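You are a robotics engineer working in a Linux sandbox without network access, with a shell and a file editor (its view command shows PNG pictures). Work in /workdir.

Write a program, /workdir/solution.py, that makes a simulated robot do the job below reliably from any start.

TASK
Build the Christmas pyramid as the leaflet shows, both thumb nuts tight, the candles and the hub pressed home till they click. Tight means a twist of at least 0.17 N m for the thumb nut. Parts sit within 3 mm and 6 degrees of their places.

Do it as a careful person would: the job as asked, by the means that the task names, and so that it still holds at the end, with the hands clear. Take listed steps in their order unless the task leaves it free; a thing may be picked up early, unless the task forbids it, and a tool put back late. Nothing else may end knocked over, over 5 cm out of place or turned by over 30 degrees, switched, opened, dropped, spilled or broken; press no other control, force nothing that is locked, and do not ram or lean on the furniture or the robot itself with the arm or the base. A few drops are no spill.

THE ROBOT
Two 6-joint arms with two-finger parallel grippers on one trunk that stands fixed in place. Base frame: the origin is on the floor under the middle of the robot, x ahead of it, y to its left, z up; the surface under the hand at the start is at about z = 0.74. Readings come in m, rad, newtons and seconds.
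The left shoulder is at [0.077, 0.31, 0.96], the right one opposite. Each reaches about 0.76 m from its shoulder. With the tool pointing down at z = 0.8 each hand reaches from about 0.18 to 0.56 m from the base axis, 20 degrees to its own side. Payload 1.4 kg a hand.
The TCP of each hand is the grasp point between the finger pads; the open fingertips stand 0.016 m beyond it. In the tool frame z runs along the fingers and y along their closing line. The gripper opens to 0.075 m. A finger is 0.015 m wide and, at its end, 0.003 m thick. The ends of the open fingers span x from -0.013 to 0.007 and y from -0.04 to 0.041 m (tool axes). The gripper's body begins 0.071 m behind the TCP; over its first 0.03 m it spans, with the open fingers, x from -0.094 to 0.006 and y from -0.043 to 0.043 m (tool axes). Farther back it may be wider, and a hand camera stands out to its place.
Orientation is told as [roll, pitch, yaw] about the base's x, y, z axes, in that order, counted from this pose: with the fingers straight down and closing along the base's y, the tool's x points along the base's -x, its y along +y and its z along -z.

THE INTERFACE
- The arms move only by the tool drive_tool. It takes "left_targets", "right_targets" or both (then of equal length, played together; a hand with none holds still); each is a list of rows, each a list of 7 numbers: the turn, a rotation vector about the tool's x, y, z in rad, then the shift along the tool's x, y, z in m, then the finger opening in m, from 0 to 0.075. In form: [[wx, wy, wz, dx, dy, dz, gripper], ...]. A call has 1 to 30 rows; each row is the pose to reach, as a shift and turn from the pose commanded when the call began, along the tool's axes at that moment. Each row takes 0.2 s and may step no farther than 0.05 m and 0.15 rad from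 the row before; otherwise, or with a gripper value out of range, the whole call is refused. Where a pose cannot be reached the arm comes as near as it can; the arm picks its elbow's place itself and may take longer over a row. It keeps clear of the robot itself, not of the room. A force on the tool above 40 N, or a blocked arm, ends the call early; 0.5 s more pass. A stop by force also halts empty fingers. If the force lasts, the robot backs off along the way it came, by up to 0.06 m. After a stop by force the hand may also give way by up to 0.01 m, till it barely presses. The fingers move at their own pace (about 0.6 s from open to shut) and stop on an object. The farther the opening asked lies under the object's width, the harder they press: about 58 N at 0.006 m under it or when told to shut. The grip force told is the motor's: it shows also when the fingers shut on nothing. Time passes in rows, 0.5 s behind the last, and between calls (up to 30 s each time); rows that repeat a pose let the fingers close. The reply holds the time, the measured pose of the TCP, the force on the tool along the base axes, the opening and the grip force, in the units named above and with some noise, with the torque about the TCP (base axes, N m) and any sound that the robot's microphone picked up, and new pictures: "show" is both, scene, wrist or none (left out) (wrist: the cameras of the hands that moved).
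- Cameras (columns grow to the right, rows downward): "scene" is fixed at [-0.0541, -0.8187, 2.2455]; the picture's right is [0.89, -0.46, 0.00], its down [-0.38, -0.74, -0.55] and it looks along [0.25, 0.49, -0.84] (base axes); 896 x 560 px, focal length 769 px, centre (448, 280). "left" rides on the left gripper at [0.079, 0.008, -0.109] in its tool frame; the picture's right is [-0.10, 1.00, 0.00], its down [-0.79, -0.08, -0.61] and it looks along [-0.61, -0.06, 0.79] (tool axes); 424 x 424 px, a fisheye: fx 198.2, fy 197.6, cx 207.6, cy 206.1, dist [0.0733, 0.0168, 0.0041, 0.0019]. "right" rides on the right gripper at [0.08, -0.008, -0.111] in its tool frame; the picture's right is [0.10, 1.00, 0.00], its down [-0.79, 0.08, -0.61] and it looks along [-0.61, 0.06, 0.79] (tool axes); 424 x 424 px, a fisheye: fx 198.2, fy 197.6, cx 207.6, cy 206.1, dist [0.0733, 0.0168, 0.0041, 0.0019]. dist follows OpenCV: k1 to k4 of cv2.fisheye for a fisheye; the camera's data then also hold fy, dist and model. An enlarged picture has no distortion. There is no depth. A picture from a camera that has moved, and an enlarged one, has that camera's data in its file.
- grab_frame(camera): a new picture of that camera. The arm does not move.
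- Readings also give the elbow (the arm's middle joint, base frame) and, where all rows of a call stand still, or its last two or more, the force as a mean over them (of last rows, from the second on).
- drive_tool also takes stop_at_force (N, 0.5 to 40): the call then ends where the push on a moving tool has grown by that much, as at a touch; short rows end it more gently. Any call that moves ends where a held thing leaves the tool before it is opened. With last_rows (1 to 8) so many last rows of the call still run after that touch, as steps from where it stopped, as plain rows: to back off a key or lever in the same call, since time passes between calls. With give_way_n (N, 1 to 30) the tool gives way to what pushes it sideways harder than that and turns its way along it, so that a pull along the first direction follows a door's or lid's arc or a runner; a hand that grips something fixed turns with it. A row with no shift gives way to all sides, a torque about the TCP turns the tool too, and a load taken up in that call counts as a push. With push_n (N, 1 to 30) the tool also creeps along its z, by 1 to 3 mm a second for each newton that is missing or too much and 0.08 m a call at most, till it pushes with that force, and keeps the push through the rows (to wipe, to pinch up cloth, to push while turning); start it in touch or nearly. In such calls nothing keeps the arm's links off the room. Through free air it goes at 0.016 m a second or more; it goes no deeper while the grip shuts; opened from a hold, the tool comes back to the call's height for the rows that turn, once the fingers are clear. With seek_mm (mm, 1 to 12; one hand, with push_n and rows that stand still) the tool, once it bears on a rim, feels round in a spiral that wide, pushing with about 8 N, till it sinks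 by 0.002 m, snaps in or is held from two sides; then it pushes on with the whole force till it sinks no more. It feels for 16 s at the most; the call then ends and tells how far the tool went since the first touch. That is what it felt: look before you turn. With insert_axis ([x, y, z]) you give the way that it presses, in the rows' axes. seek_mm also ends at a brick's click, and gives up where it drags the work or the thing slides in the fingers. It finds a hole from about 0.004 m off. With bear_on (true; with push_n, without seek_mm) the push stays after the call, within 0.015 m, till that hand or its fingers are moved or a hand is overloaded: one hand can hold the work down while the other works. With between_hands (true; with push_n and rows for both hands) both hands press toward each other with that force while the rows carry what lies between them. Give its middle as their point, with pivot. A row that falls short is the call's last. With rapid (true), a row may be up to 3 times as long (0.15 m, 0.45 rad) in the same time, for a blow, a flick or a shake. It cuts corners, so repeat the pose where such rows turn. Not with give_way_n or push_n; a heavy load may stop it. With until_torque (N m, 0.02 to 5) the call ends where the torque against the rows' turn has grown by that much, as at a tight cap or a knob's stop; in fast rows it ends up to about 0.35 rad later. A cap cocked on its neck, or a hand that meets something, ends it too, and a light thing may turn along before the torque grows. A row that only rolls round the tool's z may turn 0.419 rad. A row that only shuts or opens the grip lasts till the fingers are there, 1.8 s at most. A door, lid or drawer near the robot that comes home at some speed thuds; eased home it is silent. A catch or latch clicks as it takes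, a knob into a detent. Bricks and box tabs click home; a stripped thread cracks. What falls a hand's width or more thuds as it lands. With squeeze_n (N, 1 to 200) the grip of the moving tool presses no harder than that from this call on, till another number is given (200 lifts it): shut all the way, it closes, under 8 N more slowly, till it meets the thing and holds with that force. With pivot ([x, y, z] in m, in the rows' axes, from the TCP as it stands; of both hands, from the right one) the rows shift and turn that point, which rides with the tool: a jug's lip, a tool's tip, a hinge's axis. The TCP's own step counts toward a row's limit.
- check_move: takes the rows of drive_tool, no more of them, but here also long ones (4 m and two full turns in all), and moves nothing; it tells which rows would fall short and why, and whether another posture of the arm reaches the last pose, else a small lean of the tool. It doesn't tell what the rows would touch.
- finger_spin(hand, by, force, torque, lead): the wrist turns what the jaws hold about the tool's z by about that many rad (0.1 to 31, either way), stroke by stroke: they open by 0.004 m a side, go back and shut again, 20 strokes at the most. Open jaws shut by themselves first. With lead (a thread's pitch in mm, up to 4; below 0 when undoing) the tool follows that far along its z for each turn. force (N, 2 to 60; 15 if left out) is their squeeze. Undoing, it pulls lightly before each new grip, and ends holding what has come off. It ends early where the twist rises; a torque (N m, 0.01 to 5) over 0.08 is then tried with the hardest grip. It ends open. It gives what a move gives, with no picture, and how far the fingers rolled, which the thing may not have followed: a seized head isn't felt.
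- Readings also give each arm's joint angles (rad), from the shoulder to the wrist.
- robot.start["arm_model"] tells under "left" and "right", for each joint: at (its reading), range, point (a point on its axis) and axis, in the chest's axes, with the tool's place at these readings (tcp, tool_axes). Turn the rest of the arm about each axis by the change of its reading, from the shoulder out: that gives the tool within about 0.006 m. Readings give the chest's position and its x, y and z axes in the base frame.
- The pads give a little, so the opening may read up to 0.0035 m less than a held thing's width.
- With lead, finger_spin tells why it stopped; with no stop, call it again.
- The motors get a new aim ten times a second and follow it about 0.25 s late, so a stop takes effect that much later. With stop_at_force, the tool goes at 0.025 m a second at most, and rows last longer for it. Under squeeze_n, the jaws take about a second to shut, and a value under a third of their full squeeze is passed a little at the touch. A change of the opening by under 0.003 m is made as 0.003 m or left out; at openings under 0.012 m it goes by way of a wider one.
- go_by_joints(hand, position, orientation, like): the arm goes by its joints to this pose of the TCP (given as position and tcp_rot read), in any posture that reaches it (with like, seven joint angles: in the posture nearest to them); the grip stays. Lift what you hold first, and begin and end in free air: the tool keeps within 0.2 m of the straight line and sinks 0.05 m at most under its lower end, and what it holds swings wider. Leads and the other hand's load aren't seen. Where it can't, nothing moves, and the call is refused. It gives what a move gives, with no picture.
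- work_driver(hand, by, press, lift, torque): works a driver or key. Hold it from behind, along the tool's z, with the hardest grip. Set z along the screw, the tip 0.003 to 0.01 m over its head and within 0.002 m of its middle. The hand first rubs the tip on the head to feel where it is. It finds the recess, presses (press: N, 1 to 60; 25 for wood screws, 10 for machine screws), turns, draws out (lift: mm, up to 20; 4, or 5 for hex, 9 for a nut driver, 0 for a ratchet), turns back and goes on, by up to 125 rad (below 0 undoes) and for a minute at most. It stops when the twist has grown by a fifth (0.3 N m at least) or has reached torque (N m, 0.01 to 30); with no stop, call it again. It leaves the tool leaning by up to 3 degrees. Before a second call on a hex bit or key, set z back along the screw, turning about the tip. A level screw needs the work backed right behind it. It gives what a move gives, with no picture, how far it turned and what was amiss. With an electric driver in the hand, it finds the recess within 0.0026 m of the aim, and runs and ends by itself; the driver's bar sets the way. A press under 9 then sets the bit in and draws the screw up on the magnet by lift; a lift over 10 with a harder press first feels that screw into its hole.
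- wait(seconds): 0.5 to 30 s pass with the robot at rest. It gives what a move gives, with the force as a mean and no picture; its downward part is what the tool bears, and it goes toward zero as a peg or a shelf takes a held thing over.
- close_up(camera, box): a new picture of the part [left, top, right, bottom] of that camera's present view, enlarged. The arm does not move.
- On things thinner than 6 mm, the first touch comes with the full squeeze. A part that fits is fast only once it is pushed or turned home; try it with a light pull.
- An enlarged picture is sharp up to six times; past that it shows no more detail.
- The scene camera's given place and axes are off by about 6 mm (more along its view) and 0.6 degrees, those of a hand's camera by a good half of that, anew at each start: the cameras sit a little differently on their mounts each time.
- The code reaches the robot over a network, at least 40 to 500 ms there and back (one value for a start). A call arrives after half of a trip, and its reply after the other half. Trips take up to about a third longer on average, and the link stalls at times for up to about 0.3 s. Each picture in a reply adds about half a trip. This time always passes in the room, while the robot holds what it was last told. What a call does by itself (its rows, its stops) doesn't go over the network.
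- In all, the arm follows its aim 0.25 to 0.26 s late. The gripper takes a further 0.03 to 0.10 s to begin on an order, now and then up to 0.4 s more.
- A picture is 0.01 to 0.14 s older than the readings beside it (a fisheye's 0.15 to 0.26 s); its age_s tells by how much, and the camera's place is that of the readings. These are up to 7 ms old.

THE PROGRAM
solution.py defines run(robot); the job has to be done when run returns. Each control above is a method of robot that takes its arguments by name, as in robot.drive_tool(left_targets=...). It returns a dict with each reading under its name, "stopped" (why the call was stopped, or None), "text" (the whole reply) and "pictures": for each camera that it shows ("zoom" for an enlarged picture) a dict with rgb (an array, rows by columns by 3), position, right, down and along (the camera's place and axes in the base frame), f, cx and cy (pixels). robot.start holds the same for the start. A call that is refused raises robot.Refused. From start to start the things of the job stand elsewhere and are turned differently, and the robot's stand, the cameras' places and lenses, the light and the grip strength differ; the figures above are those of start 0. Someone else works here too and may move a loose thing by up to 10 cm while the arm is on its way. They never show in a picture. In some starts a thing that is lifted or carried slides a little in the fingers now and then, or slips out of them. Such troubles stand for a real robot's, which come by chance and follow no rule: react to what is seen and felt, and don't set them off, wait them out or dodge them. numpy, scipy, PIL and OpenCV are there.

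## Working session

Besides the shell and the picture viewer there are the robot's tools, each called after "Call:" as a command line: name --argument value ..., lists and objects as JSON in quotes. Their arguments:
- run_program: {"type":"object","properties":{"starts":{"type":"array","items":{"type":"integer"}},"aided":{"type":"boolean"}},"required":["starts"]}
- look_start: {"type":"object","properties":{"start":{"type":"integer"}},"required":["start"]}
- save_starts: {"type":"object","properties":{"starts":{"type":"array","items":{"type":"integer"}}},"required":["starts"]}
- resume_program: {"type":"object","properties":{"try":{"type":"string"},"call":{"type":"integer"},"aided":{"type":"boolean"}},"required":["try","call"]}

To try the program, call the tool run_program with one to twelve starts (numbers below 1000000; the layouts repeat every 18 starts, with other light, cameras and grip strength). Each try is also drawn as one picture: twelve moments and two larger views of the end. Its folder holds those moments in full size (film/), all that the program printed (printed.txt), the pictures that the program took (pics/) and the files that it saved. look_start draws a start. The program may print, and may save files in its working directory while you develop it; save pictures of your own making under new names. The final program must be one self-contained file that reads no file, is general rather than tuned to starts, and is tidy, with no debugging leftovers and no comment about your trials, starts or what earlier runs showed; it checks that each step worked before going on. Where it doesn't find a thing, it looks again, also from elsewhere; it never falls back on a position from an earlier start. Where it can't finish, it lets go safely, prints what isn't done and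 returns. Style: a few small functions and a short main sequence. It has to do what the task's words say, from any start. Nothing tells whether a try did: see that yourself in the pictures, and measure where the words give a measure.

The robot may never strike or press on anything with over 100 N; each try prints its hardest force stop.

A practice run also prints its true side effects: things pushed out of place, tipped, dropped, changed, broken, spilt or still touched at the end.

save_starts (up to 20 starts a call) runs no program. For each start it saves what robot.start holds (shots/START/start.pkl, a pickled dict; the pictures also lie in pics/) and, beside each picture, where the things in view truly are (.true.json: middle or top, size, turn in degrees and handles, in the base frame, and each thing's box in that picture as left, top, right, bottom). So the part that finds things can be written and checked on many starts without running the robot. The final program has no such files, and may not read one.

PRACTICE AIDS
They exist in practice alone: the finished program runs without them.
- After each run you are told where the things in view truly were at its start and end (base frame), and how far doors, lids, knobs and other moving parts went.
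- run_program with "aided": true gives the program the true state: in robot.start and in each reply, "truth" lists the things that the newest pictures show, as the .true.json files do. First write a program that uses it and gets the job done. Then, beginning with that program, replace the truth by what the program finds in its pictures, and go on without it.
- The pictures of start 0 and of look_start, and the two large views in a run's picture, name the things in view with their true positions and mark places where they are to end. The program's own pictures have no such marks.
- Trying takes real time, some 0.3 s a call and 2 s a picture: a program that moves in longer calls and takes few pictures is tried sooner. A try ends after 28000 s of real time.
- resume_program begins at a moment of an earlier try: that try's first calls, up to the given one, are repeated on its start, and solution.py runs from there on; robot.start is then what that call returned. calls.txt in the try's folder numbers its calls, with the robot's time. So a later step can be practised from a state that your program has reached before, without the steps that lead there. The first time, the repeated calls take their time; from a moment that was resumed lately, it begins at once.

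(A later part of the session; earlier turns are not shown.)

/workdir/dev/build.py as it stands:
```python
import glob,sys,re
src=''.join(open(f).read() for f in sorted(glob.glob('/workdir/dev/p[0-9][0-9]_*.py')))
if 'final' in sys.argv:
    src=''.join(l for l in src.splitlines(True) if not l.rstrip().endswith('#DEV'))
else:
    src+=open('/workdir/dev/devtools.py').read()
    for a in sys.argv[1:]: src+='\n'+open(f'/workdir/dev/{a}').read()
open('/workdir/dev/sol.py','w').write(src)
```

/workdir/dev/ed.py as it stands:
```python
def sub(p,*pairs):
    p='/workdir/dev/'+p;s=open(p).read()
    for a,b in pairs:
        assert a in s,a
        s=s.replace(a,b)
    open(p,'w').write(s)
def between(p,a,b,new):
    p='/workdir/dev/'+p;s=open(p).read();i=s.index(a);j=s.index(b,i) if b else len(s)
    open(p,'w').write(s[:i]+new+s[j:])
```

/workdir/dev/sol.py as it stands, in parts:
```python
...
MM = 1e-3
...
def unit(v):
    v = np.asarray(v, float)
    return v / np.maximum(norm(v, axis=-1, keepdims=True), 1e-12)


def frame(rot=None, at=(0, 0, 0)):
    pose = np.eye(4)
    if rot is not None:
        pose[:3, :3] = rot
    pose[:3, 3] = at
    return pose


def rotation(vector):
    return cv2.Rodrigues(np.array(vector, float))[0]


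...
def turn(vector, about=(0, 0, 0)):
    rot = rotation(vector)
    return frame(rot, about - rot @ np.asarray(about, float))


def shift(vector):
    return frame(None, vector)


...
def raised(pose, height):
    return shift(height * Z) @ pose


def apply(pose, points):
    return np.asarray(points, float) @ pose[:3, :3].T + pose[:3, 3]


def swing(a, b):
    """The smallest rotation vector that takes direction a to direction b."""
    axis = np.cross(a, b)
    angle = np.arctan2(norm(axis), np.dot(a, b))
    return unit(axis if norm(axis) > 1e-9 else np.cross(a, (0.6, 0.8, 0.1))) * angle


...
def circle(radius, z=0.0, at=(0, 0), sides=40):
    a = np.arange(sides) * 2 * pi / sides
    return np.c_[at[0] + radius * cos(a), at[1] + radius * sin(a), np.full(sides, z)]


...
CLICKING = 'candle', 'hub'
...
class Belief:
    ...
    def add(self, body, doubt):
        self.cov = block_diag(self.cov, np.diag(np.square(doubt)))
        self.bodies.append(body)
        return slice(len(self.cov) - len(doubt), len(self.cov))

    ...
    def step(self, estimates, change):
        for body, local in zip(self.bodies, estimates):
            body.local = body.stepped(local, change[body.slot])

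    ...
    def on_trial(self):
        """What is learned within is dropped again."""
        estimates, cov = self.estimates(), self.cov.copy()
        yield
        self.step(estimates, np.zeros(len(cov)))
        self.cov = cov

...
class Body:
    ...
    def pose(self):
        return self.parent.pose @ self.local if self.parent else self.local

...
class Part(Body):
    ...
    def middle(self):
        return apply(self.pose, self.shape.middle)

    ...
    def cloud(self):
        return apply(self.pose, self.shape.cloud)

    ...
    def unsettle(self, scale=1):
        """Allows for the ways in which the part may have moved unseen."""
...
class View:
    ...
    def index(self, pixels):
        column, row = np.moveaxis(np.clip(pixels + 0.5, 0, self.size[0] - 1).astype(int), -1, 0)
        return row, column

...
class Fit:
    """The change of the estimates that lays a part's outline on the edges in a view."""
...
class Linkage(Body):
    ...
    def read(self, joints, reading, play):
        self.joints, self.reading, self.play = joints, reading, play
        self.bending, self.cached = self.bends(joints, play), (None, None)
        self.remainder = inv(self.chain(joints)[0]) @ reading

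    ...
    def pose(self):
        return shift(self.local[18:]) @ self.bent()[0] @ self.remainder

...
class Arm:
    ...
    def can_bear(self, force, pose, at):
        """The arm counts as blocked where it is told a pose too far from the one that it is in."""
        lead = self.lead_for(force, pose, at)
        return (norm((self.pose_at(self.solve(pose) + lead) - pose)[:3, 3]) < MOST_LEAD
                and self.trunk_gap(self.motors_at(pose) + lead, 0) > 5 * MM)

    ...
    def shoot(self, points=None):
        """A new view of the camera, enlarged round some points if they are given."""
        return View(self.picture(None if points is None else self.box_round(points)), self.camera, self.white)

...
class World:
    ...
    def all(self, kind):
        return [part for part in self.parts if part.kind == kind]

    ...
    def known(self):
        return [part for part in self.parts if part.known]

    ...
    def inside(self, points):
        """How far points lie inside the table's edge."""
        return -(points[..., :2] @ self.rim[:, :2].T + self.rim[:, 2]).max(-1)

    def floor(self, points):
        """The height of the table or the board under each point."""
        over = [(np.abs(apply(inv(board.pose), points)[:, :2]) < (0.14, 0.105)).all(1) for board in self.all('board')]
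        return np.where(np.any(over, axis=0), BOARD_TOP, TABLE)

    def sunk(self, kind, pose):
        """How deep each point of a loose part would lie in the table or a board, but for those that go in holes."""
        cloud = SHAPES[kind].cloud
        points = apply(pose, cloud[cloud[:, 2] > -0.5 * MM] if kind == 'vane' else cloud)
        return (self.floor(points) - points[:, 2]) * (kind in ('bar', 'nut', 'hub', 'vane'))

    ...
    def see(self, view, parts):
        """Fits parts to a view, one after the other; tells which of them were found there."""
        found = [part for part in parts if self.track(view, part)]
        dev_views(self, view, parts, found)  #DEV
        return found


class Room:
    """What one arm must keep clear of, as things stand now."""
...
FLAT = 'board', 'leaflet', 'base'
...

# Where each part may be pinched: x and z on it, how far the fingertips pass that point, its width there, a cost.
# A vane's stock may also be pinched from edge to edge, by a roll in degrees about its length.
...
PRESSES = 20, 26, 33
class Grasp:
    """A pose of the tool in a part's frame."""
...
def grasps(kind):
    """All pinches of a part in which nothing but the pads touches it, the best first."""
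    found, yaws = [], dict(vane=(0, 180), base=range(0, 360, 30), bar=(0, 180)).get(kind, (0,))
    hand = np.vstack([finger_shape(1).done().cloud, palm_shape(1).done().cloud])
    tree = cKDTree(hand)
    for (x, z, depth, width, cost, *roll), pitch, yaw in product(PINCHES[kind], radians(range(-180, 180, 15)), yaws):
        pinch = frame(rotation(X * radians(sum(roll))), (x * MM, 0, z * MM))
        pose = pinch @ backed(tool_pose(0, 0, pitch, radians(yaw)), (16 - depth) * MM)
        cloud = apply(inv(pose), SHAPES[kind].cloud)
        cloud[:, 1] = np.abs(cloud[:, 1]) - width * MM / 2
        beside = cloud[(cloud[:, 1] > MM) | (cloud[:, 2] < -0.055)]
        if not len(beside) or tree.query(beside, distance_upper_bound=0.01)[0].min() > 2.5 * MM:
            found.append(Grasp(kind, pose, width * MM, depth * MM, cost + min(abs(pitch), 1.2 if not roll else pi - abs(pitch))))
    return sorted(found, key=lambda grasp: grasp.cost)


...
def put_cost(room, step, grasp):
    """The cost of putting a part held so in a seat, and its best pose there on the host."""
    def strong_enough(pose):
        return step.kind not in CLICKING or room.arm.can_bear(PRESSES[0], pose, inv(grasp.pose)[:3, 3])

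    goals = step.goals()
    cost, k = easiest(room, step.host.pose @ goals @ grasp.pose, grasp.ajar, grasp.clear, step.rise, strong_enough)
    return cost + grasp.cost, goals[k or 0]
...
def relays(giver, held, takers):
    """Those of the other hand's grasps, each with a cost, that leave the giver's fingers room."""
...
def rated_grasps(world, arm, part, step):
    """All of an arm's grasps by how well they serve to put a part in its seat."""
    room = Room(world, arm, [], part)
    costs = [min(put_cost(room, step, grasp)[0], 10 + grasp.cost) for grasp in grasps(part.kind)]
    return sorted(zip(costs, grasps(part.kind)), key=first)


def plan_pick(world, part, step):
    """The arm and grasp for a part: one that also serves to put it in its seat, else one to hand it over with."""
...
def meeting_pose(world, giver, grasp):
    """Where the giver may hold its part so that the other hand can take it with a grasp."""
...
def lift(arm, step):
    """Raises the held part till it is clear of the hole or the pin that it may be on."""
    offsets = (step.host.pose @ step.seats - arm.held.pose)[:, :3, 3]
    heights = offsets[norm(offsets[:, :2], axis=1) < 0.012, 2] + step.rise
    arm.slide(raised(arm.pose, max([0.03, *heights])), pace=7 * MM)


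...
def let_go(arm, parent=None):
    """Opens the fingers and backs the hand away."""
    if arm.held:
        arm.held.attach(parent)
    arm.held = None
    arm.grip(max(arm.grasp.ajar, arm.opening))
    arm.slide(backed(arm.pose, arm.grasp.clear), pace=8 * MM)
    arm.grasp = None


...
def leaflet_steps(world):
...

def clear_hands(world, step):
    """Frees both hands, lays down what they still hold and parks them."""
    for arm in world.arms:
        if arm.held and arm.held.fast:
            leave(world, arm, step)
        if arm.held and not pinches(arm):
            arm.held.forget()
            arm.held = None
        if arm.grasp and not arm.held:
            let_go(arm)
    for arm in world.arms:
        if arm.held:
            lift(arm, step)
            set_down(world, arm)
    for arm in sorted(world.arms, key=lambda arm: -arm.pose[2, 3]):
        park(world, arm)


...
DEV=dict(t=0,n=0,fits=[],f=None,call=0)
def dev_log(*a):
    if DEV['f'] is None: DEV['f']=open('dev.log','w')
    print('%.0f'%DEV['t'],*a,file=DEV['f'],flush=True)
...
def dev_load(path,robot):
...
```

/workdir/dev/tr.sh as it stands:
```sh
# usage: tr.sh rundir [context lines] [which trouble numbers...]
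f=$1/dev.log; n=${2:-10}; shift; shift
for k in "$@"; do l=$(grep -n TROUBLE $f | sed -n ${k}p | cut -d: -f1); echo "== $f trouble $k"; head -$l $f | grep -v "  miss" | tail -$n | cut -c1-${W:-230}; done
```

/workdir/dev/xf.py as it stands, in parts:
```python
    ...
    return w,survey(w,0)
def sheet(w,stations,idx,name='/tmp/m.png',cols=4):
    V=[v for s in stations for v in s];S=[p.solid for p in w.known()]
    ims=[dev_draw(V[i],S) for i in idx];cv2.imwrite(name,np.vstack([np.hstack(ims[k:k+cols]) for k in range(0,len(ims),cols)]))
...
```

```bash
mkdir -p /tmp/g; cd /tmp/g; cat > a.py <<'E'
exec(open('/workdir/dev/xf.py').read())
seen=set()
for f in sorted(glob.glob('/workdir/runs/037_start*/w*.pkl')):
    w=dev_load(f,None)
    for p in w.known():
        if p.kind in FLAT or p.fitted or abs(p.pose[2,2])>.97 and p.kind!='bar': continue
        key=(f.split('/')[3],p.kind,*np.round(p.middle[:2]/.03),round(p.pose[2,2]*3))
        if key in seen: continue
        seen.add(key)
        if p.kind in('vane','hub','turntable'): print(f[18:],p.kind,p.middle*1000,'up',p.pose[2,:3],'low %.1f'%((p.cloud[:,2]-w.floor(p.cloud)).min()*1000))
E
python3 a.py | sort -k2,2 -s | cut -c1-130
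```

```text
start101/w0269.pkl hub [486.41 -69.16 756.52] up [-0.28 -0.72 -0.63] low 0.0
start101/w0364.pkl hub [436.1  -84.21 773.81] up [-0.08  0.41  0.91] low -0.0
start91/w0424.pkl hub [ 526.01 -240.02  789.  ] up [0.2  0.32 0.93] low -0.0
start91/w0509.pkl hub [447.78 -98.45 776.48] up [-0.35 -0.57  0.75] low 0.1
start92/w0070.pkl hub [ 626.74 -292.81  774.73] up [ 0.26 -0.4   0.88] low 0.1
start93/w0266.pkl hub [ 444.55 -103.03  772.93] up [-0.25 -0.25  0.93] low 0.2
start95/w0070.pkl hub [ 605.3  -327.23  775.05] up [-0.04 -0.5   0.87] low 0.1
start95/w0256.pkl hub [454.2  -28.89 767.17] up [-0.95 -0.31  0.01] low -0.0
start95/w0340.pkl hub [566.63  51.55 767.19] up [ 0.72 -0.69  0.01] low -0.1
start96/w0069.pkl hub [ 648.96 -198.19  775.1 ] up [0.35 0.34 0.87] low 0.3
start97/w0281.pkl hub [520.22  -3.58 756.3 ] up [-0.73  0.27 -0.63] low -0.0
start99/w0252.pkl hub [ 512.78 -149.15  790.29] up [-0.03  0.44  0.9 ] low 0.1
start101/w0069.pkl turntable [475.   344.94 807.78] up [-0.27 -0.13  0.95] low 0.8
start90/w0166.pkl turntable [292.33 233.05 817.88] up [-0.49  0.79  0.36] low 1.0
start91/w0070.pkl turntable [566.22 392.38 807.23] up [ 0.04 -0.26  0.97] low 1.3
start92/w0070.pkl turntable [454.37 407.32 807.65] up [-0.24 -0.14  0.96] low 1.1
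start94/w0070.pkl turntable [490.84 391.55 808.42] up [-0.16  0.23  0.96] low 1.8
start98/w0070.pkl turntable [560.82 384.07 806.95] up [-0.27  0.08  0.96] low -0.1
start98/w0164.pkl turntable [553.19 386.05 812.53] up [ 0.   -0.57  0.82] low 0.9
start101/w0474.pkl vane [ 359.46 -223.55  766.76] up [ 0.11 -0.97  0.2 ] low -0.3
start101/w0636.pkl vane [ 358.65 -225.71  767.86] up [ 0.15 -0.99  0.04] low 0.2
start101/w0636.pkl vane [ 367.77 -141.57  758.35] up [-0.17 -0.93  0.33] low 0.0
start101/w0785.pkl vane [ 462.05 -144.3   754.43] up [-0.04 -0.51  0.86] low -0.0
start101/w0785.pkl vane [ 365.41 -141.68  756.59] up [-0.26 -0.81  0.53] low -0.2
start101/w0919.pkl vane [ 365.49 -142.12  759.88] up [-0.03 -1.    0.04] low 0.0
start101/w0919.pkl vane [ 424.47 -167.11  754.73] up [-0.05 -0.5   0.87] low 0.0
start101/w1120.pkl vane [ 391.99 -266.4   763.62] up [-0.15 -0.69  0.71] low -0.1
start91/w0984.pkl vane [ 450.59 -113.01  754.4 ] up [-0.03 -0.5   0.86] low -0.2
start91/w1159.pkl vane [ 448.82 -260.81  766.64] up [-0.01  0.69 -0.73] low 0.0
start91/w1292.pkl vane [ 449.24 -262.26  767.63] up [-0.01  0.31 -0.95] low 0.0
start91/w1527.pkl vane [ 409.38 -404.06  746.65] up [-0.19 -0.52  0.83] low -0.9
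start92/w0070.pkl vane [321.94 -75.   751.07] up [-0.    0.32 -0.95] low 0.1
start92/w0164.pkl vane [322.48 -75.55 751.26] up [-0.    0.31 -0.95] low 0.1
start93/w0654.pkl vane [403.3  -81.32 751.25] up [ 0.13 -0.98  0.12] low -0.1
start93/w0795.pkl vane [ 353.63 -376.52  751.09] up [ 0.1  -0.98  0.19] low -0.1
start93/w1073.pkl vane [ 396.53 -274.15  766.72] up [ 0.1  -0.96  0.24] low -0.6
start95/w0575.pkl vane [ 392.75 -198.7   766.77] up [ 0.1  -0.96  0.28] low -1.1
start95/w0737.pkl vane [ 418.64 -126.74  754.14] up [-0.03 -0.51  0.86] low -0.3
start95/w0826.pkl vane [ 355.74 -396.93  750.8 ] up [ 0.11 -0.97  0.2 ] low -0.1
start95/w0915.pkl vane [ 422.75 -277.51  767.04] up [-0.02  0.69 -0.72] low 0.0
start95/w1073.pkl vane [ 419.23 -276.8   766.97] up [ 0.01  0.3  -0.95] low -0.1
start95/w1073.pkl vane [ 374.2  -236.46  766.99] up [ 0.11 -0.98  0.18] low -0.1
start95/w1201.pkl vane [ 378.45 -257.62  766.76] up [ 0.11 -0.97  0.19] low -0.1
start97/w0070.pkl vane [ 378.98 -283.02  755.09] up [-0.04 -0.55  0.84] low -0.0
start97/w1178.pkl vane [ 462.55 -176.34  763.07] up [-0.22 -0.49  0.84] low -0.0
start97/w1458.pkl vane [ 466.17 -240.37  767.17] up [ 0.11 -0.98  0.18] low 0.2
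start97/w1740.pkl vane [ 473.38 -210.18  763.87] up [-0.16 -0.68  0.71] low 0.1
start97/w1881.pkl vane [467.28 -88.55 758.28] up [-0.25  0.49 -0.83] low -0.1
start98/w0070.pkl vane [ 298.54 -173.86  754.89] up [-0.04 -0.53  0.85] low 0.0
start99/w0070.pkl vane [ 332.21 -300.93  750.71] up [ 0.01  0.7  -0.71] low 0.2
start99/w0252.pkl vane [ 496.24 -113.66  765.12] up [-0.06 -0.83  0.55] low -0.0
start99/w0335.pkl vane [ 494.69 -113.86  763.41] up [-0.14 -0.68  0.72] low -0.5
start99/w0458.pkl vane [478.06  62.   751.97] up [ 0.16  0.99 -0.01] low -0.1
start99/w0630.pkl vane [342.38 -88.42 763.15] up [ 0.   -0.83  0.55] low 0.0
start99/w0744.pkl vane [443.77 -86.26 766.85] up [ 0.    0.32 -0.95] low -0.0
start99/w0867.pkl vane [ 494.32 -115.54  763.08] up [-0.22 -0.48  0.85] low -0.0
start99/w0957.pkl vane [ 383.11 -125.89  766.46] up [ 0.1  -0.97  0.24] low -0.5
```

```bash
cd /tmp/g; cat > chain.py <<'E'
import sys
exec(open(sys.argv[1]).read())
DEV['quiet']=1;dev_log=lambda *a:0
UPS=dict(A=('vane',(-.04,-.51,.86)),B=('vane',(.11,-.97,.19)),b=('vane',(.16,.99,0)),C=('vane',(0,.7,-.72)),D=('vane',(0,.31,-.95)),
 c=('candle',(1,0,0)),r=('bar',(0,0,1)),e=('bar',(0,1,0)),l=('column',(1,0,0)),h=('hub',(0,.77,-.63)),H=('hub',(1,0,0)),t=('turntable',(0,.28,.96)),T=('turntable',(0,.93,.36)))
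CK=dict(vane=['036_start84','036_start87'],candle=['036_start84','036_start87'])
def world_for(kind,k):
    d='/workdir/runs/036_start%d'%[84,85,86,87,88,89][k%6];L=[l.split() for l in open(d+'/dev.log') if 'SAVED' in l]
    idx=[i for i,l in enumerate(L) if l[-1]==kind];i=idx[k%len(idx)]-1
    return dev_load(d+'/w%04d.pkl'%int(L[i][3]),None)
def case(code,k):
    kind,up=UPS[code];rng=np.random.default_rng(k);w=world_for(kind,k);step=[s for s in leaflet_steps(w) if s.kind==kind][0]
    p=[p for p in w.all(kind) if not p.fitted][0];side=np.sign(p.middle[1])
    tree=cKDTree(np.vstack([q.cloud for q in w.known() if q is not p and q.kind!='board']))
    while True:
        P=turn(Z*rng.uniform(0,7))@turn(swing(unit(up),Z));c=apply(P,p.shape.cloud);at=np.r_[rng.uniform(.3,.53),side*rng.uniform(.03,.33),0]
        P=shift(at-np.r_[c[:,:2].mean(0),0])@P;c=apply(P,p.shape.cloud);fl=w.floor(c)
        if np.ptp(fl)>0: continue
        P=raised(P,fl[0]-c[:,2].min());c=apply(P,p.shape.cloud)
        if tree.query(c)[0].min()>.003 and w.inside(c).min()>0: break
    p.local=P;p.parent=None
    for a in w.arms: a.mishaps=[];a.width=.02
    t=time.time();out='%s %d %s '%(code,k,(p.middle*1000).round())
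    try: arm,g=plan_pick(w,p,step)
    except Trouble: return out+'NOPICK %.0fs'%(time.time()-t),0
    for n in range(4):
        out+='%s[%.1f w%.0f] '%(arm.name[0],g.cost,g.width*1000)
        arm.held,arm.grasp=p,g;p.parent=arm.hand;p.local=inv(g.pose)
        cost,goal=put_cost(Room(w,arm,[]),step,g)
        if cost<np.inf: return out+'OK %.0fs'%(time.time()-t),1
        for _,g in islice(relays(arm,g,rated_grasps(w,arm.twin,p,step)),12):
            if meeting_pose(w,arm,g) is not None: break
        else: return out+'NOHAND %.0fs'%(time.time()-t),0
        arm.held=None;arm=arm.twin
    return out+'LOOP',0
for code in sys.argv[2]:
    R=[case(code,k) for k in range(int(sys.argv[3]))]
    if len(sys.argv)>4: print(*[r[0] for r in R],sep='\n')
    print(code,'ok',sum(r[1] for r in R),'of',len(R),'nopick',sum('NOPICK' in r[0] for r in R),'nohand',sum('NOHAND' in r[0] for r in R),'handovers',sum(r[0].count('[')-2 for r in R if r[1]),flush=True)
E
cp /workdir/dev/sol.py old.py; (time python3 chain.py old.py BbC 12 > o1.txt 2>&1) 2>&1 | grep real & (time python3 chain.py old.py crelhHtTAD 12 > o2.txt 2>&1) 2>&1 | grep real; wait; cat o1.txt o2.txt
```

```text
real	3m13.687s
real	5m22.835s
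B ok 7 of 12 nopick 3 nohand 2 handovers 14
b ok 6 of 12 nopick 3 nohand 3 handovers 8
C ok 9 of 12 nopick 1 nohand 2 handovers 12
c ok 12 of 12 nopick 0 nohand 0 handovers 11
r ok 12 of 12 nopick 0 nohand 0 handovers 0
e ok 0 of 12 nopick 12 nohand 0 handovers 0
l ok 11 of 12 nopick 1 nohand 0 handovers 1
h ok 12 of 12 nopick 0 nohand 0 handovers 12
H ok 12 of 12 nopick 0 nohand 0 handovers 1
t ok 12 of 12 nopick 0 nohand 0 handovers 0
T ok 12 of 12 nopick 0 nohand 0 handovers 0
A ok 12 of 12 nopick 0 nohand 0 handovers 4
D ok 11 of 12 nopick 1 nohand 0 handovers 11
```

```bash
cd /workdir/dev; cat ed.py; cat > /tmp/g/e5.py <<'E'
from ed import *
between('p09_plan.py','# Where each part may be pinched','CLEAR = ','''# Where each part may be pinched: x and z on it, how far the fingertips pass that point, its width there and a cost.
# The pads close along its y, unless angles in degrees follow, which turn the pinch about its x and z.
PINCHES = dict(base=[(62, 25, 5, 22, 0), (-62, 25, 5, 22, 0)],
               turntable=[(0, 82, 14, 6, 0), (0, 122, 9, 6, 0.5)],
               candle=[(0, 38, 11, 11.8, 0), (0, 38, 3.5, 11.8, 0.3), (0, 12, 3.5, 11.8, 1),
                       (0, 38, 1, 11.8, 2), (0, 12, 1, 11.8, 2.5)],
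               column=[(0, 36, 11, 20, 0), (0, 36, 6, 20, 0.2), (0, 0, 6, 18, 0.6), (0, 36, 3, 20, 2)],
               bar=[(0, 0, 2.5, 24, 0), (0, 0, 1, 24, 0.2), (31, 0, 2.5, 24, 0.4), (50, 0, 2, 24, 0.8),
                    *[(x, 0, -0.5, 24, 2) for x in (0, 31, 62)], (31, 0, 3, 10, 2, 90, 0)],
               nut=[(0, 13, 5, 24.6, 0), (0, 13, 2.5, 24.6, 0.4)],
               hub=[(0, 29, 9, 14, 0), (0, 32, 8, 14, 0.15), (0, 35, 5, 14, 0.4), (0, 9, 5, 54, 0.7)],
               vane=[(8, 9, 5.5, 8.8, 0), (8, 11, 3.5, 8.8, 0.3), (8, 13, 2.5, 8.8, 0.7), (24, 10, 3.5, 8.8, 1),
                     (24, 5, 3, 8.8, 1), (8, 5, 3, 8.8, 1.2), (0, -7, 3.5, 5.8, 1), (0, -9, 2, 5.8, 2, 0, 90),
                     (66, 12, -4, 3, 2, 120, 0), (18, 8, 4.5, 16, 2.5, 90, 0)])
''')
sub('p09_plan.py',('''(x, z, depth, width, cost, *roll), pitch''','''(x, z, depth, width, cost, *angles), pitch'''),
('''frame(rotation(X * radians(sum(roll))), (x * MM, 0, z * MM))''','''frame(Rotation.from_euler('xz', angles or (0, 0), degrees=True).as_matrix(), (x * MM, 0, z * MM))'''),
('''            found.append(Grasp(kind, pose, width * MM, depth * MM, cost + min(abs(pitch), 1.2 if not roll else pi - abs(pitch))))
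''','''            lean = min(abs(pitch), pi - abs(pitch) if angles else pi, 1.2)
            found.append(Grasp(kind, pose, width * MM, depth * MM, cost + lean))
'''),
('''    def strong_enough(pose):
        return step.kind not in CLICKING or room.arm.can_bear(PRESSES[0], pose, inv(grasp.pose)[:3, 3])
''','''    def strong_enough(pose):
        if step.kind in CLICKING:
            return room.arm.can_bear(PRESSES[0], pose, inv(grasp.pose)[:3, 3])
        return grasp.width > 4 * MM   # a blade would swing between the pads
'''))
sub('p07_world.py',('''(kind in ('bar', 'nut', 'hub', 'vane'))''','''(kind in ('bar', 'nut', 'hub', 'vane') or abs(pose[2, 2]) < 0.9)'''))
E
PYTHONPATH=$PYTHONPATH:/workdir/dev python3 /tmp/g/e5.py && python3 build.py; cd /tmp/g; cp /workdir/dev/sol.py new.py; (time python3 chain.py new.py Bb 12 v > n1.txt 2>&1) 2>&1 | grep real & (time python3 chain.py new.py Ce 12 v > n2.txt 2>&1) 2>&1 | grep real; wait; cat n1.txt n2.txt
```

```text
def sub(p,*pairs):
    p='/workdir/dev/'+p;s=open(p).read()
    for a,b in pairs:
        assert a in s,a
        s=s.replace(a,b)
    open(p,'w').write(s)
def between(p,a,b,new):
    p='/workdir/dev/'+p;s=open(p).read();i=s.index(a);j=s.index(b,i) if b else len(s)
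    open(p,'w').write(s[:i]+new+s[j:])
real	1m30.871s
real	2m3.948s
B 0 [ 436. -125.  751.] r[2.5 w16] l[2.0 w3] r[0.3 w9] OK 5s
B 1 [520. -68. 751.] l[2.3 w3] r[0.3 w9] OK 4s
B 2 [ 457. -153.  767.] NOPICK 1s
B 3 [ 368. -129.  767.] r[2.3 w3] l[0.3 w9] OK 4s
B 4 [ 416. -327.  751.] r[2.3 w3] l[0.3 w9] OK 2s
B 5 [ 386. -180.  767.] r[2.0 w3] l[0.3 w9] OK 3s
B 6 [ 372. -151.  751.] l[2.0 w3] r[0.3 w9] OK 4s
B 7 [ 486. -273.  767.] r[2.3 w3] l[0.3 w9] OK 3s
B 8 [ 446. -163.  767.] r[2.8 w16] l[2.0 w3] r[0.3 w9] OK 5s
B 9 [ 460. -305.  751.] r[2.0 w3] l[0.3 w9] OK 4s
B 10 [ 489. -136.  767.] r[2.5 w3] l[0.3 w9] OK 2s
B 11 [ 416. -215.  767.] r[2.3 w3] l[0.3 w9] OK 2s
B ok 11 of 12 nopick 1 nohand 0 handovers 13
b 0 [ 383. -147.  752.] r[2.8 w3] l[0.5 w9] OK 4s
b 1 [523. -76. 752.] l[2.3 w3] r[0.3 w9] OK 6s
b 2 [ 456. -161.  768.] r[3.2 w6] l[0.3 w9] OK 4s
b 3 [ 492. -155.  768.] r[2.3 w3] l[0.6 w9] OK 8s
b 4 [ 414. -320.  752.] r[2.0 w3] l[0.3 w9] OK 2s
b 5 [445. -99. 752.] r[2.3 w3] l[0.8 w9] OK 2s
b 6 [ 384. -142.  752.] r[3.2 w6] l[0.5 w9] OK 3s
b 7 [ 486. -265.  768.] r[2.0 w3] l[0.3 w9] OK 4s
b 8 [ 443. -171.  768.] r[2.8 w16] l[2.0 w3] r[0.3 w9] OK 5s
b 9 [ 488. -321.  752.] r[2.0 w3] l[0.3 w9] OK 5s
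b 10 [ 497. -154.  768.] r[2.3 w3] l[0.6 w9] OK 5s
b 11 [ 410. -210.  768.] r[2.3 w3] l[0.8 w9] OK 3s
b ok 12 of 12 nopick 0 nohand 0 handovers 13
C 0 [ 382. -146.  751.] r[2.8 w6] l[0.5 w9] OK 3s
C 1 [523. -74. 751.] l[3.2 w6] r[0.0 w9] OK 4s
C 2 [ 457. -160.  767.] r[2.0 w6] l[0.3 w9] OK 4s
C 3 [ 364. -124.  767.] r[2.5 w6] l[0.3 w9] OK 6s
C 4 [ 413. -322.  751.] r[2.2 w6] l[0.3 w9] OK 3s
C 5 [ 446. -101.  751.] r[3.0 w6] l[0.8 w9] OK 3s
C 6 [ 383. -141.  751.] r[2.5 w6] l[0.5 w9] OK 3s
C 7 [ 485. -267.  767.] r[2.3 w6] l[0.3 w9] OK 5s
C 8 [ 444. -169.  767.] r[2.0 w6] l[0.3 w9] OK 4s
C 9 [ 487. -323.  751.] r[2.3 w6] l[0.3 w9] OK 4s
C 10 [ 486. -131.  767.] r[3.0 w6] l[0.3 w9] OK 3s
C 11 [ 411. -212.  767.] l[2.0 w6] r[0.3 w9] OK 4s
C ok 12 of 12 nopick 0 nohand 0 handovers 12
e 0 [487. 304. 752.] l[2.3 w10] r[0.5 w24] OK 6s
e 1 [372. 157. 768.] l[2.0 w10] r[0.0 w24] OK 11s
e 2 [438. 249. 768.] l[2.0 w10] r[0.5 w24] OK 9s
e 3 [435. 251. 768.] l[2.3 w10] r[0.5 w24] OK 5s
e 4 [507. 173. 752.] l[2.3 w10] r[0.5 w24] OK 4s
e 5 [390. 178. 768.] l[2.0 w10] r[0.3 w24] OK 8s
e 6 [527. 220. 768.] l[2.3 w10] r[0.5 w24] OK 5s
e 7 [489. 269. 752.] NOPICK 0s
e 8 [465. 290. 768.] l[2.3 w10] r[0.5 w24] OK 7s
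e 9 [465. 305. 768.] l[2.3 w10] r[0.5 w24] OK 5s
e 10 [494. 158. 752.] l[2.0 w10] r[0.5 w24] OK 7s
e 11 [415. 210. 768.] l[2.0 w10] r[0.3 w24] OK 10s
e ok 11 of 12 nopick 1 nohand 0 handovers 11
```

```bash
cd /workdir/dev; cat > /tmp/g/e6.py <<'E'
from ed import *
sub('p13_main.py',('''def clear_hands(world, step):''','''def find_in_hand(world, arm):
    """Looks how far the held part has slid down between the fingers."""
    def lower(drop):
        part.local = inv(arm.pose) @ raised(part.pose, -drop)
        part.unsettle(0.7)

    def match(drop):
        with world.belief.on_trial():
            lower(drop)
            return Fit(world, part, view).share - 2 * drop

    part, view = arm.held, arm.shoot()
    dev_log('IN HAND', np.array([match(drop) for drop in np.arange(0, 0.07, 0.005)]))  #DEV
    lower(max(np.arange(0, 0.07, 0.005), key=match))
    world.see(view, [part])


def clear_hands(world, step):'''),
('''        if arm.held:
            lift(arm, step)
''','''        if arm.held:
            find_in_hand(world, arm)
            lift(arm, step)
'''))
E
PYTHONPATH=$PYTHONPATH:/workdir/dev python3 /tmp/g/e6.py && python3 build.py; cd /tmp/g; cp /workdir/dev/sol.py new.py; cat > real.py <<'E'
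import sys
src=open('chain.py').read();exec(src[:src.index('def case')])
def chain(w,p,step):
    for a in w.arms: a.mishaps=[];a.width=.02
    sunk=w.sunk(p.kind,p.pose);p.local=shift(sunk[sunk < 5 * MM].max(initial=0) * Z)@p.local
    out='%s %s %s '%(p.kind,(p.middle*1000).round(),p.pose[2,:3]);keep=p.local
    try: arm,g=plan_pick(w,p,step)
    except Trouble: return out+'NOPICK'
    try:
      for n in range(4):
        out+='%s[%.1f w%.0f] '%(arm.name[0],g.cost,g.width*1000)
        arm.held,arm.grasp=p,g;p.parent=arm.hand;p.local=inv(g.pose)
        cost,goal=put_cost(Room(w,arm,[]),step,g)
        if cost<np.inf: return out+'OK'
        for _,g in islice(relays(arm,g,rated_grasps(w,arm.twin,p,step)),12):
            if meeting_pose(w,arm,g) is not None: break
        else: return out+'NOHAND'
        arm.held=None;arm=arm.twin
      return out+'LOOP'
    finally:
        p.parent=None;p.local=keep;w.left.held=w.right.held=None
for c in sys.argv[2:]:
    f,kind=c.split(':');r,s,n=f.split('/');w=dev_load('/workdir/runs/%s_start%s/w%04d.pkl'%(r,s,int(n)),None);step=[s for s in leaflet_steps(w) if s.kind==kind][0]
    for p in w.all(kind):
        if p.known and not p.fitted and (abs(p.pose[2,2])<.97 or kind=='bar'): print(c,chain(w,p,step),flush=True)
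E
python3 real.py new.py 037/92/265:candle 037/96/272:candle 037/96/421:candle 037/98/375:candle 037/100/371:candle 037/100/761:bar 037/93/654:vane 037/93/1143:vane 037/93/1478:vane 037/95/575:vane > r1.txt 2>&1 & python3 real.py new.py 037/95/965:vane 037/99/1086:vane 037/101/474:vane 037/101/1001:vane 037/91/1159:vane 037/99/782:vane 035/67/973:vane 035/67/1109:vane 035/67/1247:vane > r2.txt 2>&1; wait; cat r1.txt r2.txt; cd /workdir/runs; awk '$1>=255 && $1<=410' 037_start91/dev.log | grep -E "hub|TROUBLE|grasp err|squeeze" | cut -c1-200 | head -30
```

```text
037/92/265:candle candle [443. 241. 763.] [-0.88 -0.47  0.03] l[2.2 w12] r[0.0 w12] OK
037/96/272:candle candle [509. 276. 763.] [-0.43 -0.9   0.04] l[3.7 w12] r[0.3 w12] OK
037/96/421:candle candle [509. 276. 763.] [-0.14 -0.99  0.03] l[3.7 w12] r[0.3 w12] OK
037/96/421:candle candle [502. 134. 746.] [ 0.06  1.   -0.01] l[3.7 w12] r[0.3 w12] OK
037/98/375:candle candle [445. 214. 762.] [0.2  0.98 0.  ] l[3.7 w12] r[0.3 w12] OK
037/100/371:candle candle [367. 113. 746.] [0.38 0.92 0.01] NOPICK
037/100/761:bar bar [341. 137. 745.] [0.   0.01 1.  ] NOPICK
037/93/654:vane vane [403. -81. 751.] [ 0.13 -0.98  0.12] r[3.2 w6] l[0.0 w9] OK
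037/93/1143:vane vane [ 354. -377.  751.] [ 0.1  -0.98  0.19] r[2.0 w3] l[0.3 w9] OK
037/93/1478:vane vane [ 376. -259.  768.] [ 0.13 -0.97  0.19] r[2.3 w3] l[0.3 w9] OK
037/95/575:vane vane [ 393. -199.  767.] [ 0.1  -0.96  0.28] r[2.5 w3] l[0.3 w9] OK
037/95/965:vane vane [ 423. -278.  767.] [-0.02  0.69 -0.72] r[2.8 w6] l[0.3 w9] OK
037/95/965:vane vane [ 419. -127.  755.] [-0.04 -0.51  0.86] r[0.7 w9] OK
037/95/965:vane vane [ 356. -397.  751.] [ 0.12 -0.97  0.2 ] r[2.0 w3] l[0.3 w9] OK
037/99/1086:vane vane [ 382. -126.  767.] [ 0.11 -0.97  0.19] r[2.3 w3] l[0.0 w9] OK
037/99/1086:vane vane [478.  62. 752.] [ 0.16  0.99 -0.01] l[3.2 w6] r[0.3 w9] OK
037/101/474:vane vane [ 359. -224.  767.] [ 0.11 -0.97  0.2 ] r[2.0 w3] l[0.3 w9] OK
037/101/1001:vane vane [ 366. -142.  760.] [-0.03 -1.    0.04] NOPICK
037/91/1159:vane vane [ 449. -261.  767.] [-0.01  0.69 -0.73] r[2.8 w6] l[0.3 w9] OK
037/99/782:vane vane [ 492. -114.  764.] [-0.15 -0.69  0.71] NOPICK
037/99/782:vane vane [478.  62. 752.] [ 0.16  0.99 -0.01] l[3.2 w6] r[0.3 w9] OK
035/67/973:vane vane [ 513. -119.  751.] [-0.01  0.69 -0.72] r[3.2 w6] l[0.6 w9] OK
035/67/1109:vane vane [ 512. -119.  751.] [-0.01  0.69 -0.72] r[3.2 w6] l[0.6 w9] OK
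035/67/1247:vane vane [ 514. -118.  750.] [ 0.    0.69 -0.73] r[3.2 w6] l[0.6 w9] OK
264 grasp error (0.3 -0.3 0.4 mm | -0.1 0.1 0.2 deg)
265   drive l 2 {'squeeze_n': 40} at [335.7 323.8 773.2] aim-at [1.79 0.04 0.95] F [-1.6, -0.2, -0.7] w 23.2 35.1 
269 TROUBLE the left hand was stopped: stopped in row 7 (left hand): the held thing left the tool; the commanded pose is now the measured one 
270   drive l 2 {'squeeze_n': 40} at [393.3 201.9 881.8] aim-at [ 0.73 -0.71  1.43] F [-2.4, 0.6, -1.5] w 0.0 7.6 
360 ACCEPT True hub 0.77 [ 592.72 -316.83  780.8 ] [ 0. -0.  1.] 0.79/0 0.79/0
375 grasp error (-0.8 -0.0 0.1 mm | 0.1 0.0 0.2 deg)
376   drive l 2 {'squeeze_n': 40} at [390.9 221.1 772.3] aim-at [1.31 0.79 1.03] F [-1.1, 0.5, 0.0] w 23.2 34.5 
396 plan hub right 0.79 (2.0 3.5 38.9 mm | 139.3 80.4 -37.3 deg) 
407 see v062 hub 0.03/239 s0.6 d0.8/0.1
407 TROUBLE the hub is not seen where it should be 
```

```bash
cd /tmp/g; cat > top.py <<'E'
import sys
src=open('chain.py').read();exec(src[:src.index('def case')])
ims=[]
for c in sys.argv[2:]:
    f,kind=c.split(':');r,s,n=f.split('/');w=dev_load('/workdir/runs/%s_start%s/w%04d.pkl'%(r,s,int(n)),None)
    for p in w.all(kind):
        if p.known and not p.fitted and (abs(p.pose[2,2])<.97 or kind=='bar'):
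            im=np.full((440,440,3),255,'u1')
            for q in sorted(w.known(),key=lambda q:q is p):
                for pt in sorted(q.cloud.tolist(),key=lambda v:v[2]):
                    u=(220-(pt[1]-p.middle[1])*2000,220-(pt[0]-p.middle[0])*2000);h=int(np.clip((pt[2]-.74)*3000,0,255))
                    cv2.circle(im,(int(u[0]),int(u[1])),2,(0,h,255) if q is p else (255-h,200-h//2,100),-1)
            cv2.putText(im,c,(5,15),0,.5,(0,0,0));ims.append(im)
cv2.imwrite('/tmp/m.png',np.hstack(ims[:4]))
E
python3 top.py new.py 037/100/371:candle 037/100/761:bar 037/101/1001:vane 037/99/782:vane
```

```text
(no output)
```

View /tmp/m.png

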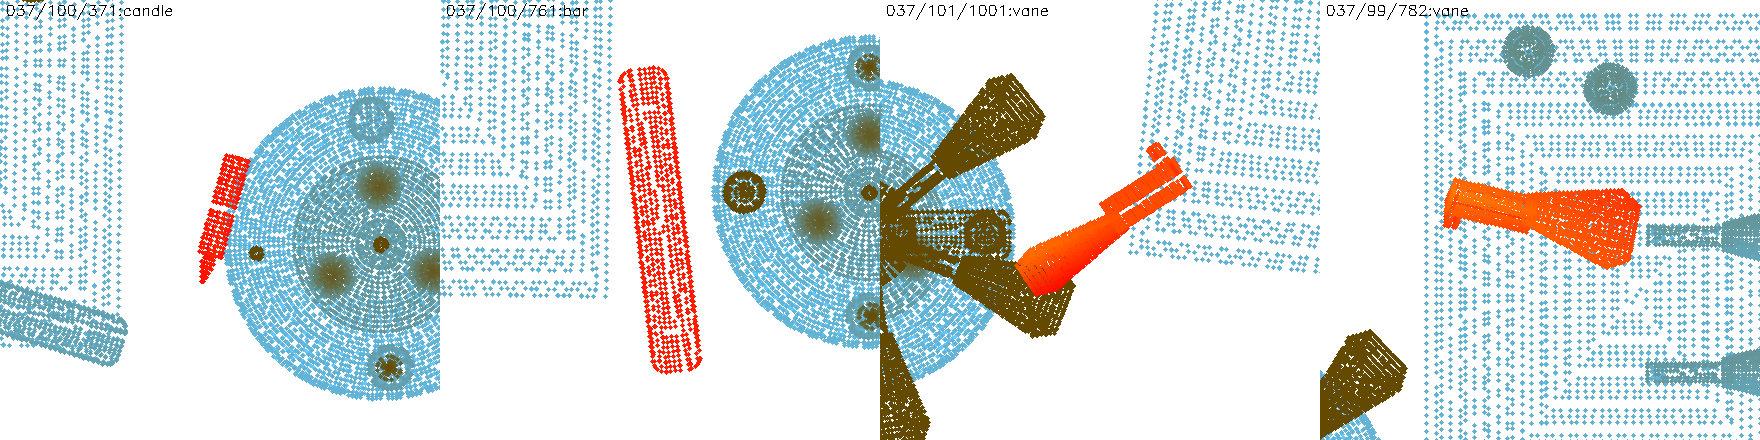

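```bash
cd /workdir/dev; cat > /tmp/g/e7.py <<'E'
from ed import *
sub('p09_plan.py',('''(66, 12, -4, 3, 2, 120, 0), (18, 8, 4.5, 16, 2.5, 90, 0)])''','''(66, 12, -4, 3, 2, 120, 0), (18, 8, 4.5, 16, 2.5, 90, 0),
                     *[(18, 8, 4.5, 18, 6, roll, 0) for roll in (45, 65, 115, 135)]])'''))
E
PYTHONPATH=$PYTHONPATH:/workdir/dev python3 /tmp/g/e7.py; python3 build.py final; awk 'length>120{print NR": "length": "$0}' sol.py; wc sol.py; python3 -m pyflakes sol.py 2>&1 | head; python3 build.py; cat /tmp/f/p.py /tmp/f/all.sh; sed -n 1,99p p05_vision.py
```

```text
851: 123:                 if any(f'{arm.name} hand): the held thing' in reply['text'] and not arm.held for arm in (self, self.twin)):
1097: 121:     """Postures to pass on the way to a pose: none, then ever higher ones, then ones that also back off from the ends."""
1102: 122:         away, near = [arm.solve(shift(size * RANDOM.normal(0.05 * Z, 0.035)) @ backed(end, size * RANDOM.uniform(0, 0.1)))
1218: 124:         pixels = self.view.pixels()[::2, ::2].reshape(-1, 2)[RANDOM.choice(len(gains), len(heights), p=gains / gains.sum())]
1639: 126:         poses = [backed(tool_pose(part.middle, 0, pitch, heading) @ turn(Z * side * spin), distance) for pitch, spin, distance
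1726: 122:         return frame((step.host.pose @ goal)[:3, :3], apply(body.pose, point) + stray + height * MM * Z) @ inv(part.local)
1861: 121:     arm.slide(*[turn(Z * angle * share, step.host.middle) @ arm.pose for share in np.linspace(0, 1, 7)[1:]], pace=6 * MM)
2024: 122:     return spots[np.argsort(uneven + 0.2 * np.abs(reach - 0.36) + 0.3 * np.maximum(np.abs(spots[:, 1]), 0.34) - room)[:8]]
  2108  12149 100338 sol.py
python3.13: No module named pyflakes
exec(open('/workdir/dev/xf.py').read())
import sys
DEV['quiet']=1
def hold(arm,part,g):
    part.attach(arm.hand);part.local=inv(g.pose);arm.held=part;arm.grasp=g
def trial(w,step,part):
    t=time.time();old=part.pose.copy();out='%s(%.0f,%.0f|%.0f)'%(part.kind[:4],*part.middle[:2]*1000,degrees(np.arccos(part.pose[2,2])));goal=None
    try:
        arm,g=plan_pick(w,part,step);out+=" %s%.1f"%(arm.name[0],arm.awkwardness(part.pose@g.pose));hold(arm,part,g)
        for _ in range(4):
            cost,goal=put_cost(Room(w,arm),step,as_held(arm))
            if cost<np.inf: out+=' put %.1f'%cost;break
            for _,g in islice(relays(arm,as_held(arm),rated_grasps(w,arm.twin,part,step)),12):
                if meeting_pose(w,arm,g) is not None: break
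            else: out+=' NO MEETING %s'%(free_spots(w,arm)[0]*1000);break
            arm.held=None;arm=arm.twin;hold(arm,part,g);out+=' >'+arm.name[0]
        arm.held=None
    except Trouble as e: out+=' NOPICK'
    part.put(old,np.zeros(6))
    return out+' %.0fs'%(time.time()-t),goal
for s in map(int,sys.argv[1:]):
    s%=18;w=dev_load('/tmp/f/w%02d.pkl'%s,None);steps=leaflet_steps(w)
    for part in w.parts:
        if part.kind in ('bar', 'nut', 'hub', 'vane'):
            points = part.cloud[part.shape.cloud[:, 2] > -5.5 * MM * (part.kind == 'bar') - 0.5 * MM];sunk = w.floor(points) - points[:, 2];part.local = shift(sunk[sunk < 5 * MM].max(initial=0) * Z) @ part.local
    spot=clear_spot(w);O=['start %d spot %s'%(s,spot[:2,3]*1000)]
    w.spot.local=spot;O.append(trial(w,steps[0],w.base)[0]);w.base.local=spot;w.base.fitted=True
    for step in steps[1:]:
        for part in sorted(step.parts,key=lambda part:(part.kind=='vane' and part.pose[2,2]>0,norm(part.middle-w.base.middle))):
            if part.kind=='vane':
                facing=w.right.linkage.shoulder-step.host.middle;a=min([bearing(facing@(step.host.pose@goal)[:3,:3]) for goal in step.goals()],key=abs)
                if abs(a)>radians(33): tt=step.host.parent;tt.local=tt.local@turn(Z*np.sign(a)*(abs(a)-radians(12)))
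            if part.kind=='nut':
                tr=min([t for t in dev_truth(s) if t['name']=='thumb nut'],key=lambda t:norm(part.middle-t['centre']))
                if tr['tilt']>20:
                    for yaw in (0,50,100,150,200,250,300)[:1 if tr['tilt']>170 else 9]:
                        R=turn(Z*radians(yaw))@turn(Y*radians(tr['tilt']));part.local=shift(np.r_[part.middle[:2],.7524])@R@shift(-part.shape.middle);O.append('\n   '+trial(w,step,part)[0] if yaw==0 else '|'+trial(w,step,part)[0].split(')')[1])
            o,goal=trial(w,step,part)
            if '>' in o or 'NO' in o or float(o.split()[-2])>1.3 or float(o.split()[1][1:])>.9: O.append('\n   '+o)
            part.put(step.goals()[0] if goal is None else goal,np.zeros(6),step.host);part.fitted=True
    print(*O,flush=True)
mkdir -p A B; (cd A; python3 ../$1 0 1 2 21 4 5 6 7 8 > ../a.txt 2>&1) & (cd B; python3 ../$1 9 28 11 12 13 14 15 16 17 > ../b.txt 2>&1); wait; cat a.txt b.txt


# ---------------------------------------------------------------- pictures

def tone_of(rgb):
    red, green, blue = np.moveaxis(np.log(rgb + np.float32(8)), -1, 0)
    return np.stack([(red + green + blue) / 3, red - green, green - blue], -1)


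def table_tone(rgb):
    """The tone of the green table top, against which all other tones are told."""
    tone = tone_of(cv2.blur(rgb, (5, 5)).astype('f4'))
    bright = tone[tone[..., 0] > 4.6]
    green = bright[bright[:, 1] < np.percentile(bright[:, 1], 5) + 0.045]
    return np.r_[5.14, np.median(green[:, 1:], axis=0)].astype('f4')


def likeness(tone, material):
    away, width = tone - TONES[material, :3], TONES[material, 3:] + (0, 0.02, 0.03)
    return (1 + np.square((away + away[..., :1] * DEEPENING[material]) / width).sum(-1) / 8) ** -2


class View:
    """One picture with its lens; the camera is a body whose pose the filter keeps."""

    def __init__(self, picture, camera=None, white=0):
        self.camera, self.white, self.rgb = camera, white, picture['rgb']
        self.focal = np.array([picture['f'], picture.get('fy', picture['f'])], 'f4')
        self.centre = np.array([picture['cx'], picture['cy']], 'f4') - 0.5
        self.size = np.array(self.rgb.shape[1::-1])
        self.bend = np.array(picture['dist'], 'f4') if picture.get('model') == 'fisheye' else None
        self.smooth = cv2.GaussianBlur(self.rgb.astype('f4'), (0, 0), 0.7)
        self.free = np.pad(np.ones(self.size[::-1] - 8, bool), 4)
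        if self.bend is not None:
            self.free &= norm(self.pixels() - self.centre, axis=-1) < 225

    @cached_property
    def likenesses(self):
        """How much each pixel, at half the size, looks like each material."""
        tone = tone_of(cv2.resize(self.smooth, None, fx=0.5, fy=0.5, interpolation=cv2.INTER_AREA)) - self.white
        return np.array([likeness(tone, material) for material in range(len(TONES))], 'f2')

    def pixels(self):
        return np.indices(self.size).T

    def warp(self, theta):
        return theta * (1 + np.polyval(self.bend[::-1], theta ** 2) * theta ** 2)

    def project(self, local):
        if self.bend is None:
            return self.centre + self.focal * local[..., :2] / np.maximum(local[..., 2:], 1e-3)
        off = np.hypot(local[..., :1], local[..., 1:2]) + 1e-12
        return self.centre + self.focal * local[..., :2] / off * self.warp(np.arctan2(off, local[..., 2:]))

    def rays(self, pixels):
        flat = (pixels - self.centre) / self.focal
        if self.bend is None:
            return unit(np.c_[flat, np.ones(len(flat))])
        table = np.linspace(0, 1.6, 800)
        theta = np.interp(norm(flat, axis=1), self.warp(table), table)[:, None]
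        return np.c_[unit(flat) * sin(theta), cos(theta)]

    def index(self, pixels):
        column, row = np.moveaxis(np.clip(pixels + 0.5, 0, self.size[0] - 1).astype(int), -1, 0)
        return row, column

    def holds(self, pixels):
        return self.free[self.index(pixels)]

    def colours(self, pixels):
        return cv2.remap(self.smooth, pixels.astype('f4'), None, cv2.INTER_LINEAR, borderMode=cv2.BORDER_REPLICATE)


def cast(solids, origin, rays):
    """Distance, material and number of the first solid along each ray; the table is number -1."""
    reach = np.where(rays[:, 2] < -0.02, (TABLE - origin[2]) / np.minimum(rays[:, 2], -0.02), 9.0)
    material, number = np.full(len(rays), TABLETOP), np.full(len(rays), -1)
    for k, (shape, pose) in enumerate(solids):
        found, paint = shape.cast(pose[:3, :3].T @ (origin - pose[:3, 3]), rays @ pose[:3, :3])
        nearer = found < reach
        reach[nearer], material[nearer], number[nearer] = found[nearer], paint[nearer], k
    return reach, material, number


class Outline:
    """The edge points of one solid that a view should show, with their normals in the picture."""

    def __init__(self, view, shape, pose, solids):
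        self.view, eye = view, view.camera.pose
        local = inv(eye) @ pose
        sight = unit(apply(inv(local), (0, 0, 0)) - shape.points)
        one, other = (np.einsum('ij,ij->i', normal, sight) for normal in (shape.one, shape.other))
        rim = (one * other < 0) & ~shape.is_hole
        keep = np.flatnonzero(rim | (np.where(shape.is_hole, one, np.minimum(one, other) * shape.crease) > 0.15))
        points = apply(local, shape.points[keep])
        pixels = view.project(points)
        seen = np.flatnonzero(view.holds(pixels) & (points[:, 2] > 0.02))
        gap = np.clip(np.ptp(pixels[seen], axis=0).max() / 35, 2, 8) if len(seen) else 1
        seen = seen[np.unique(np.round(pixels[seen] / gap) @ (1, 4096), return_index=True)[1]]
```

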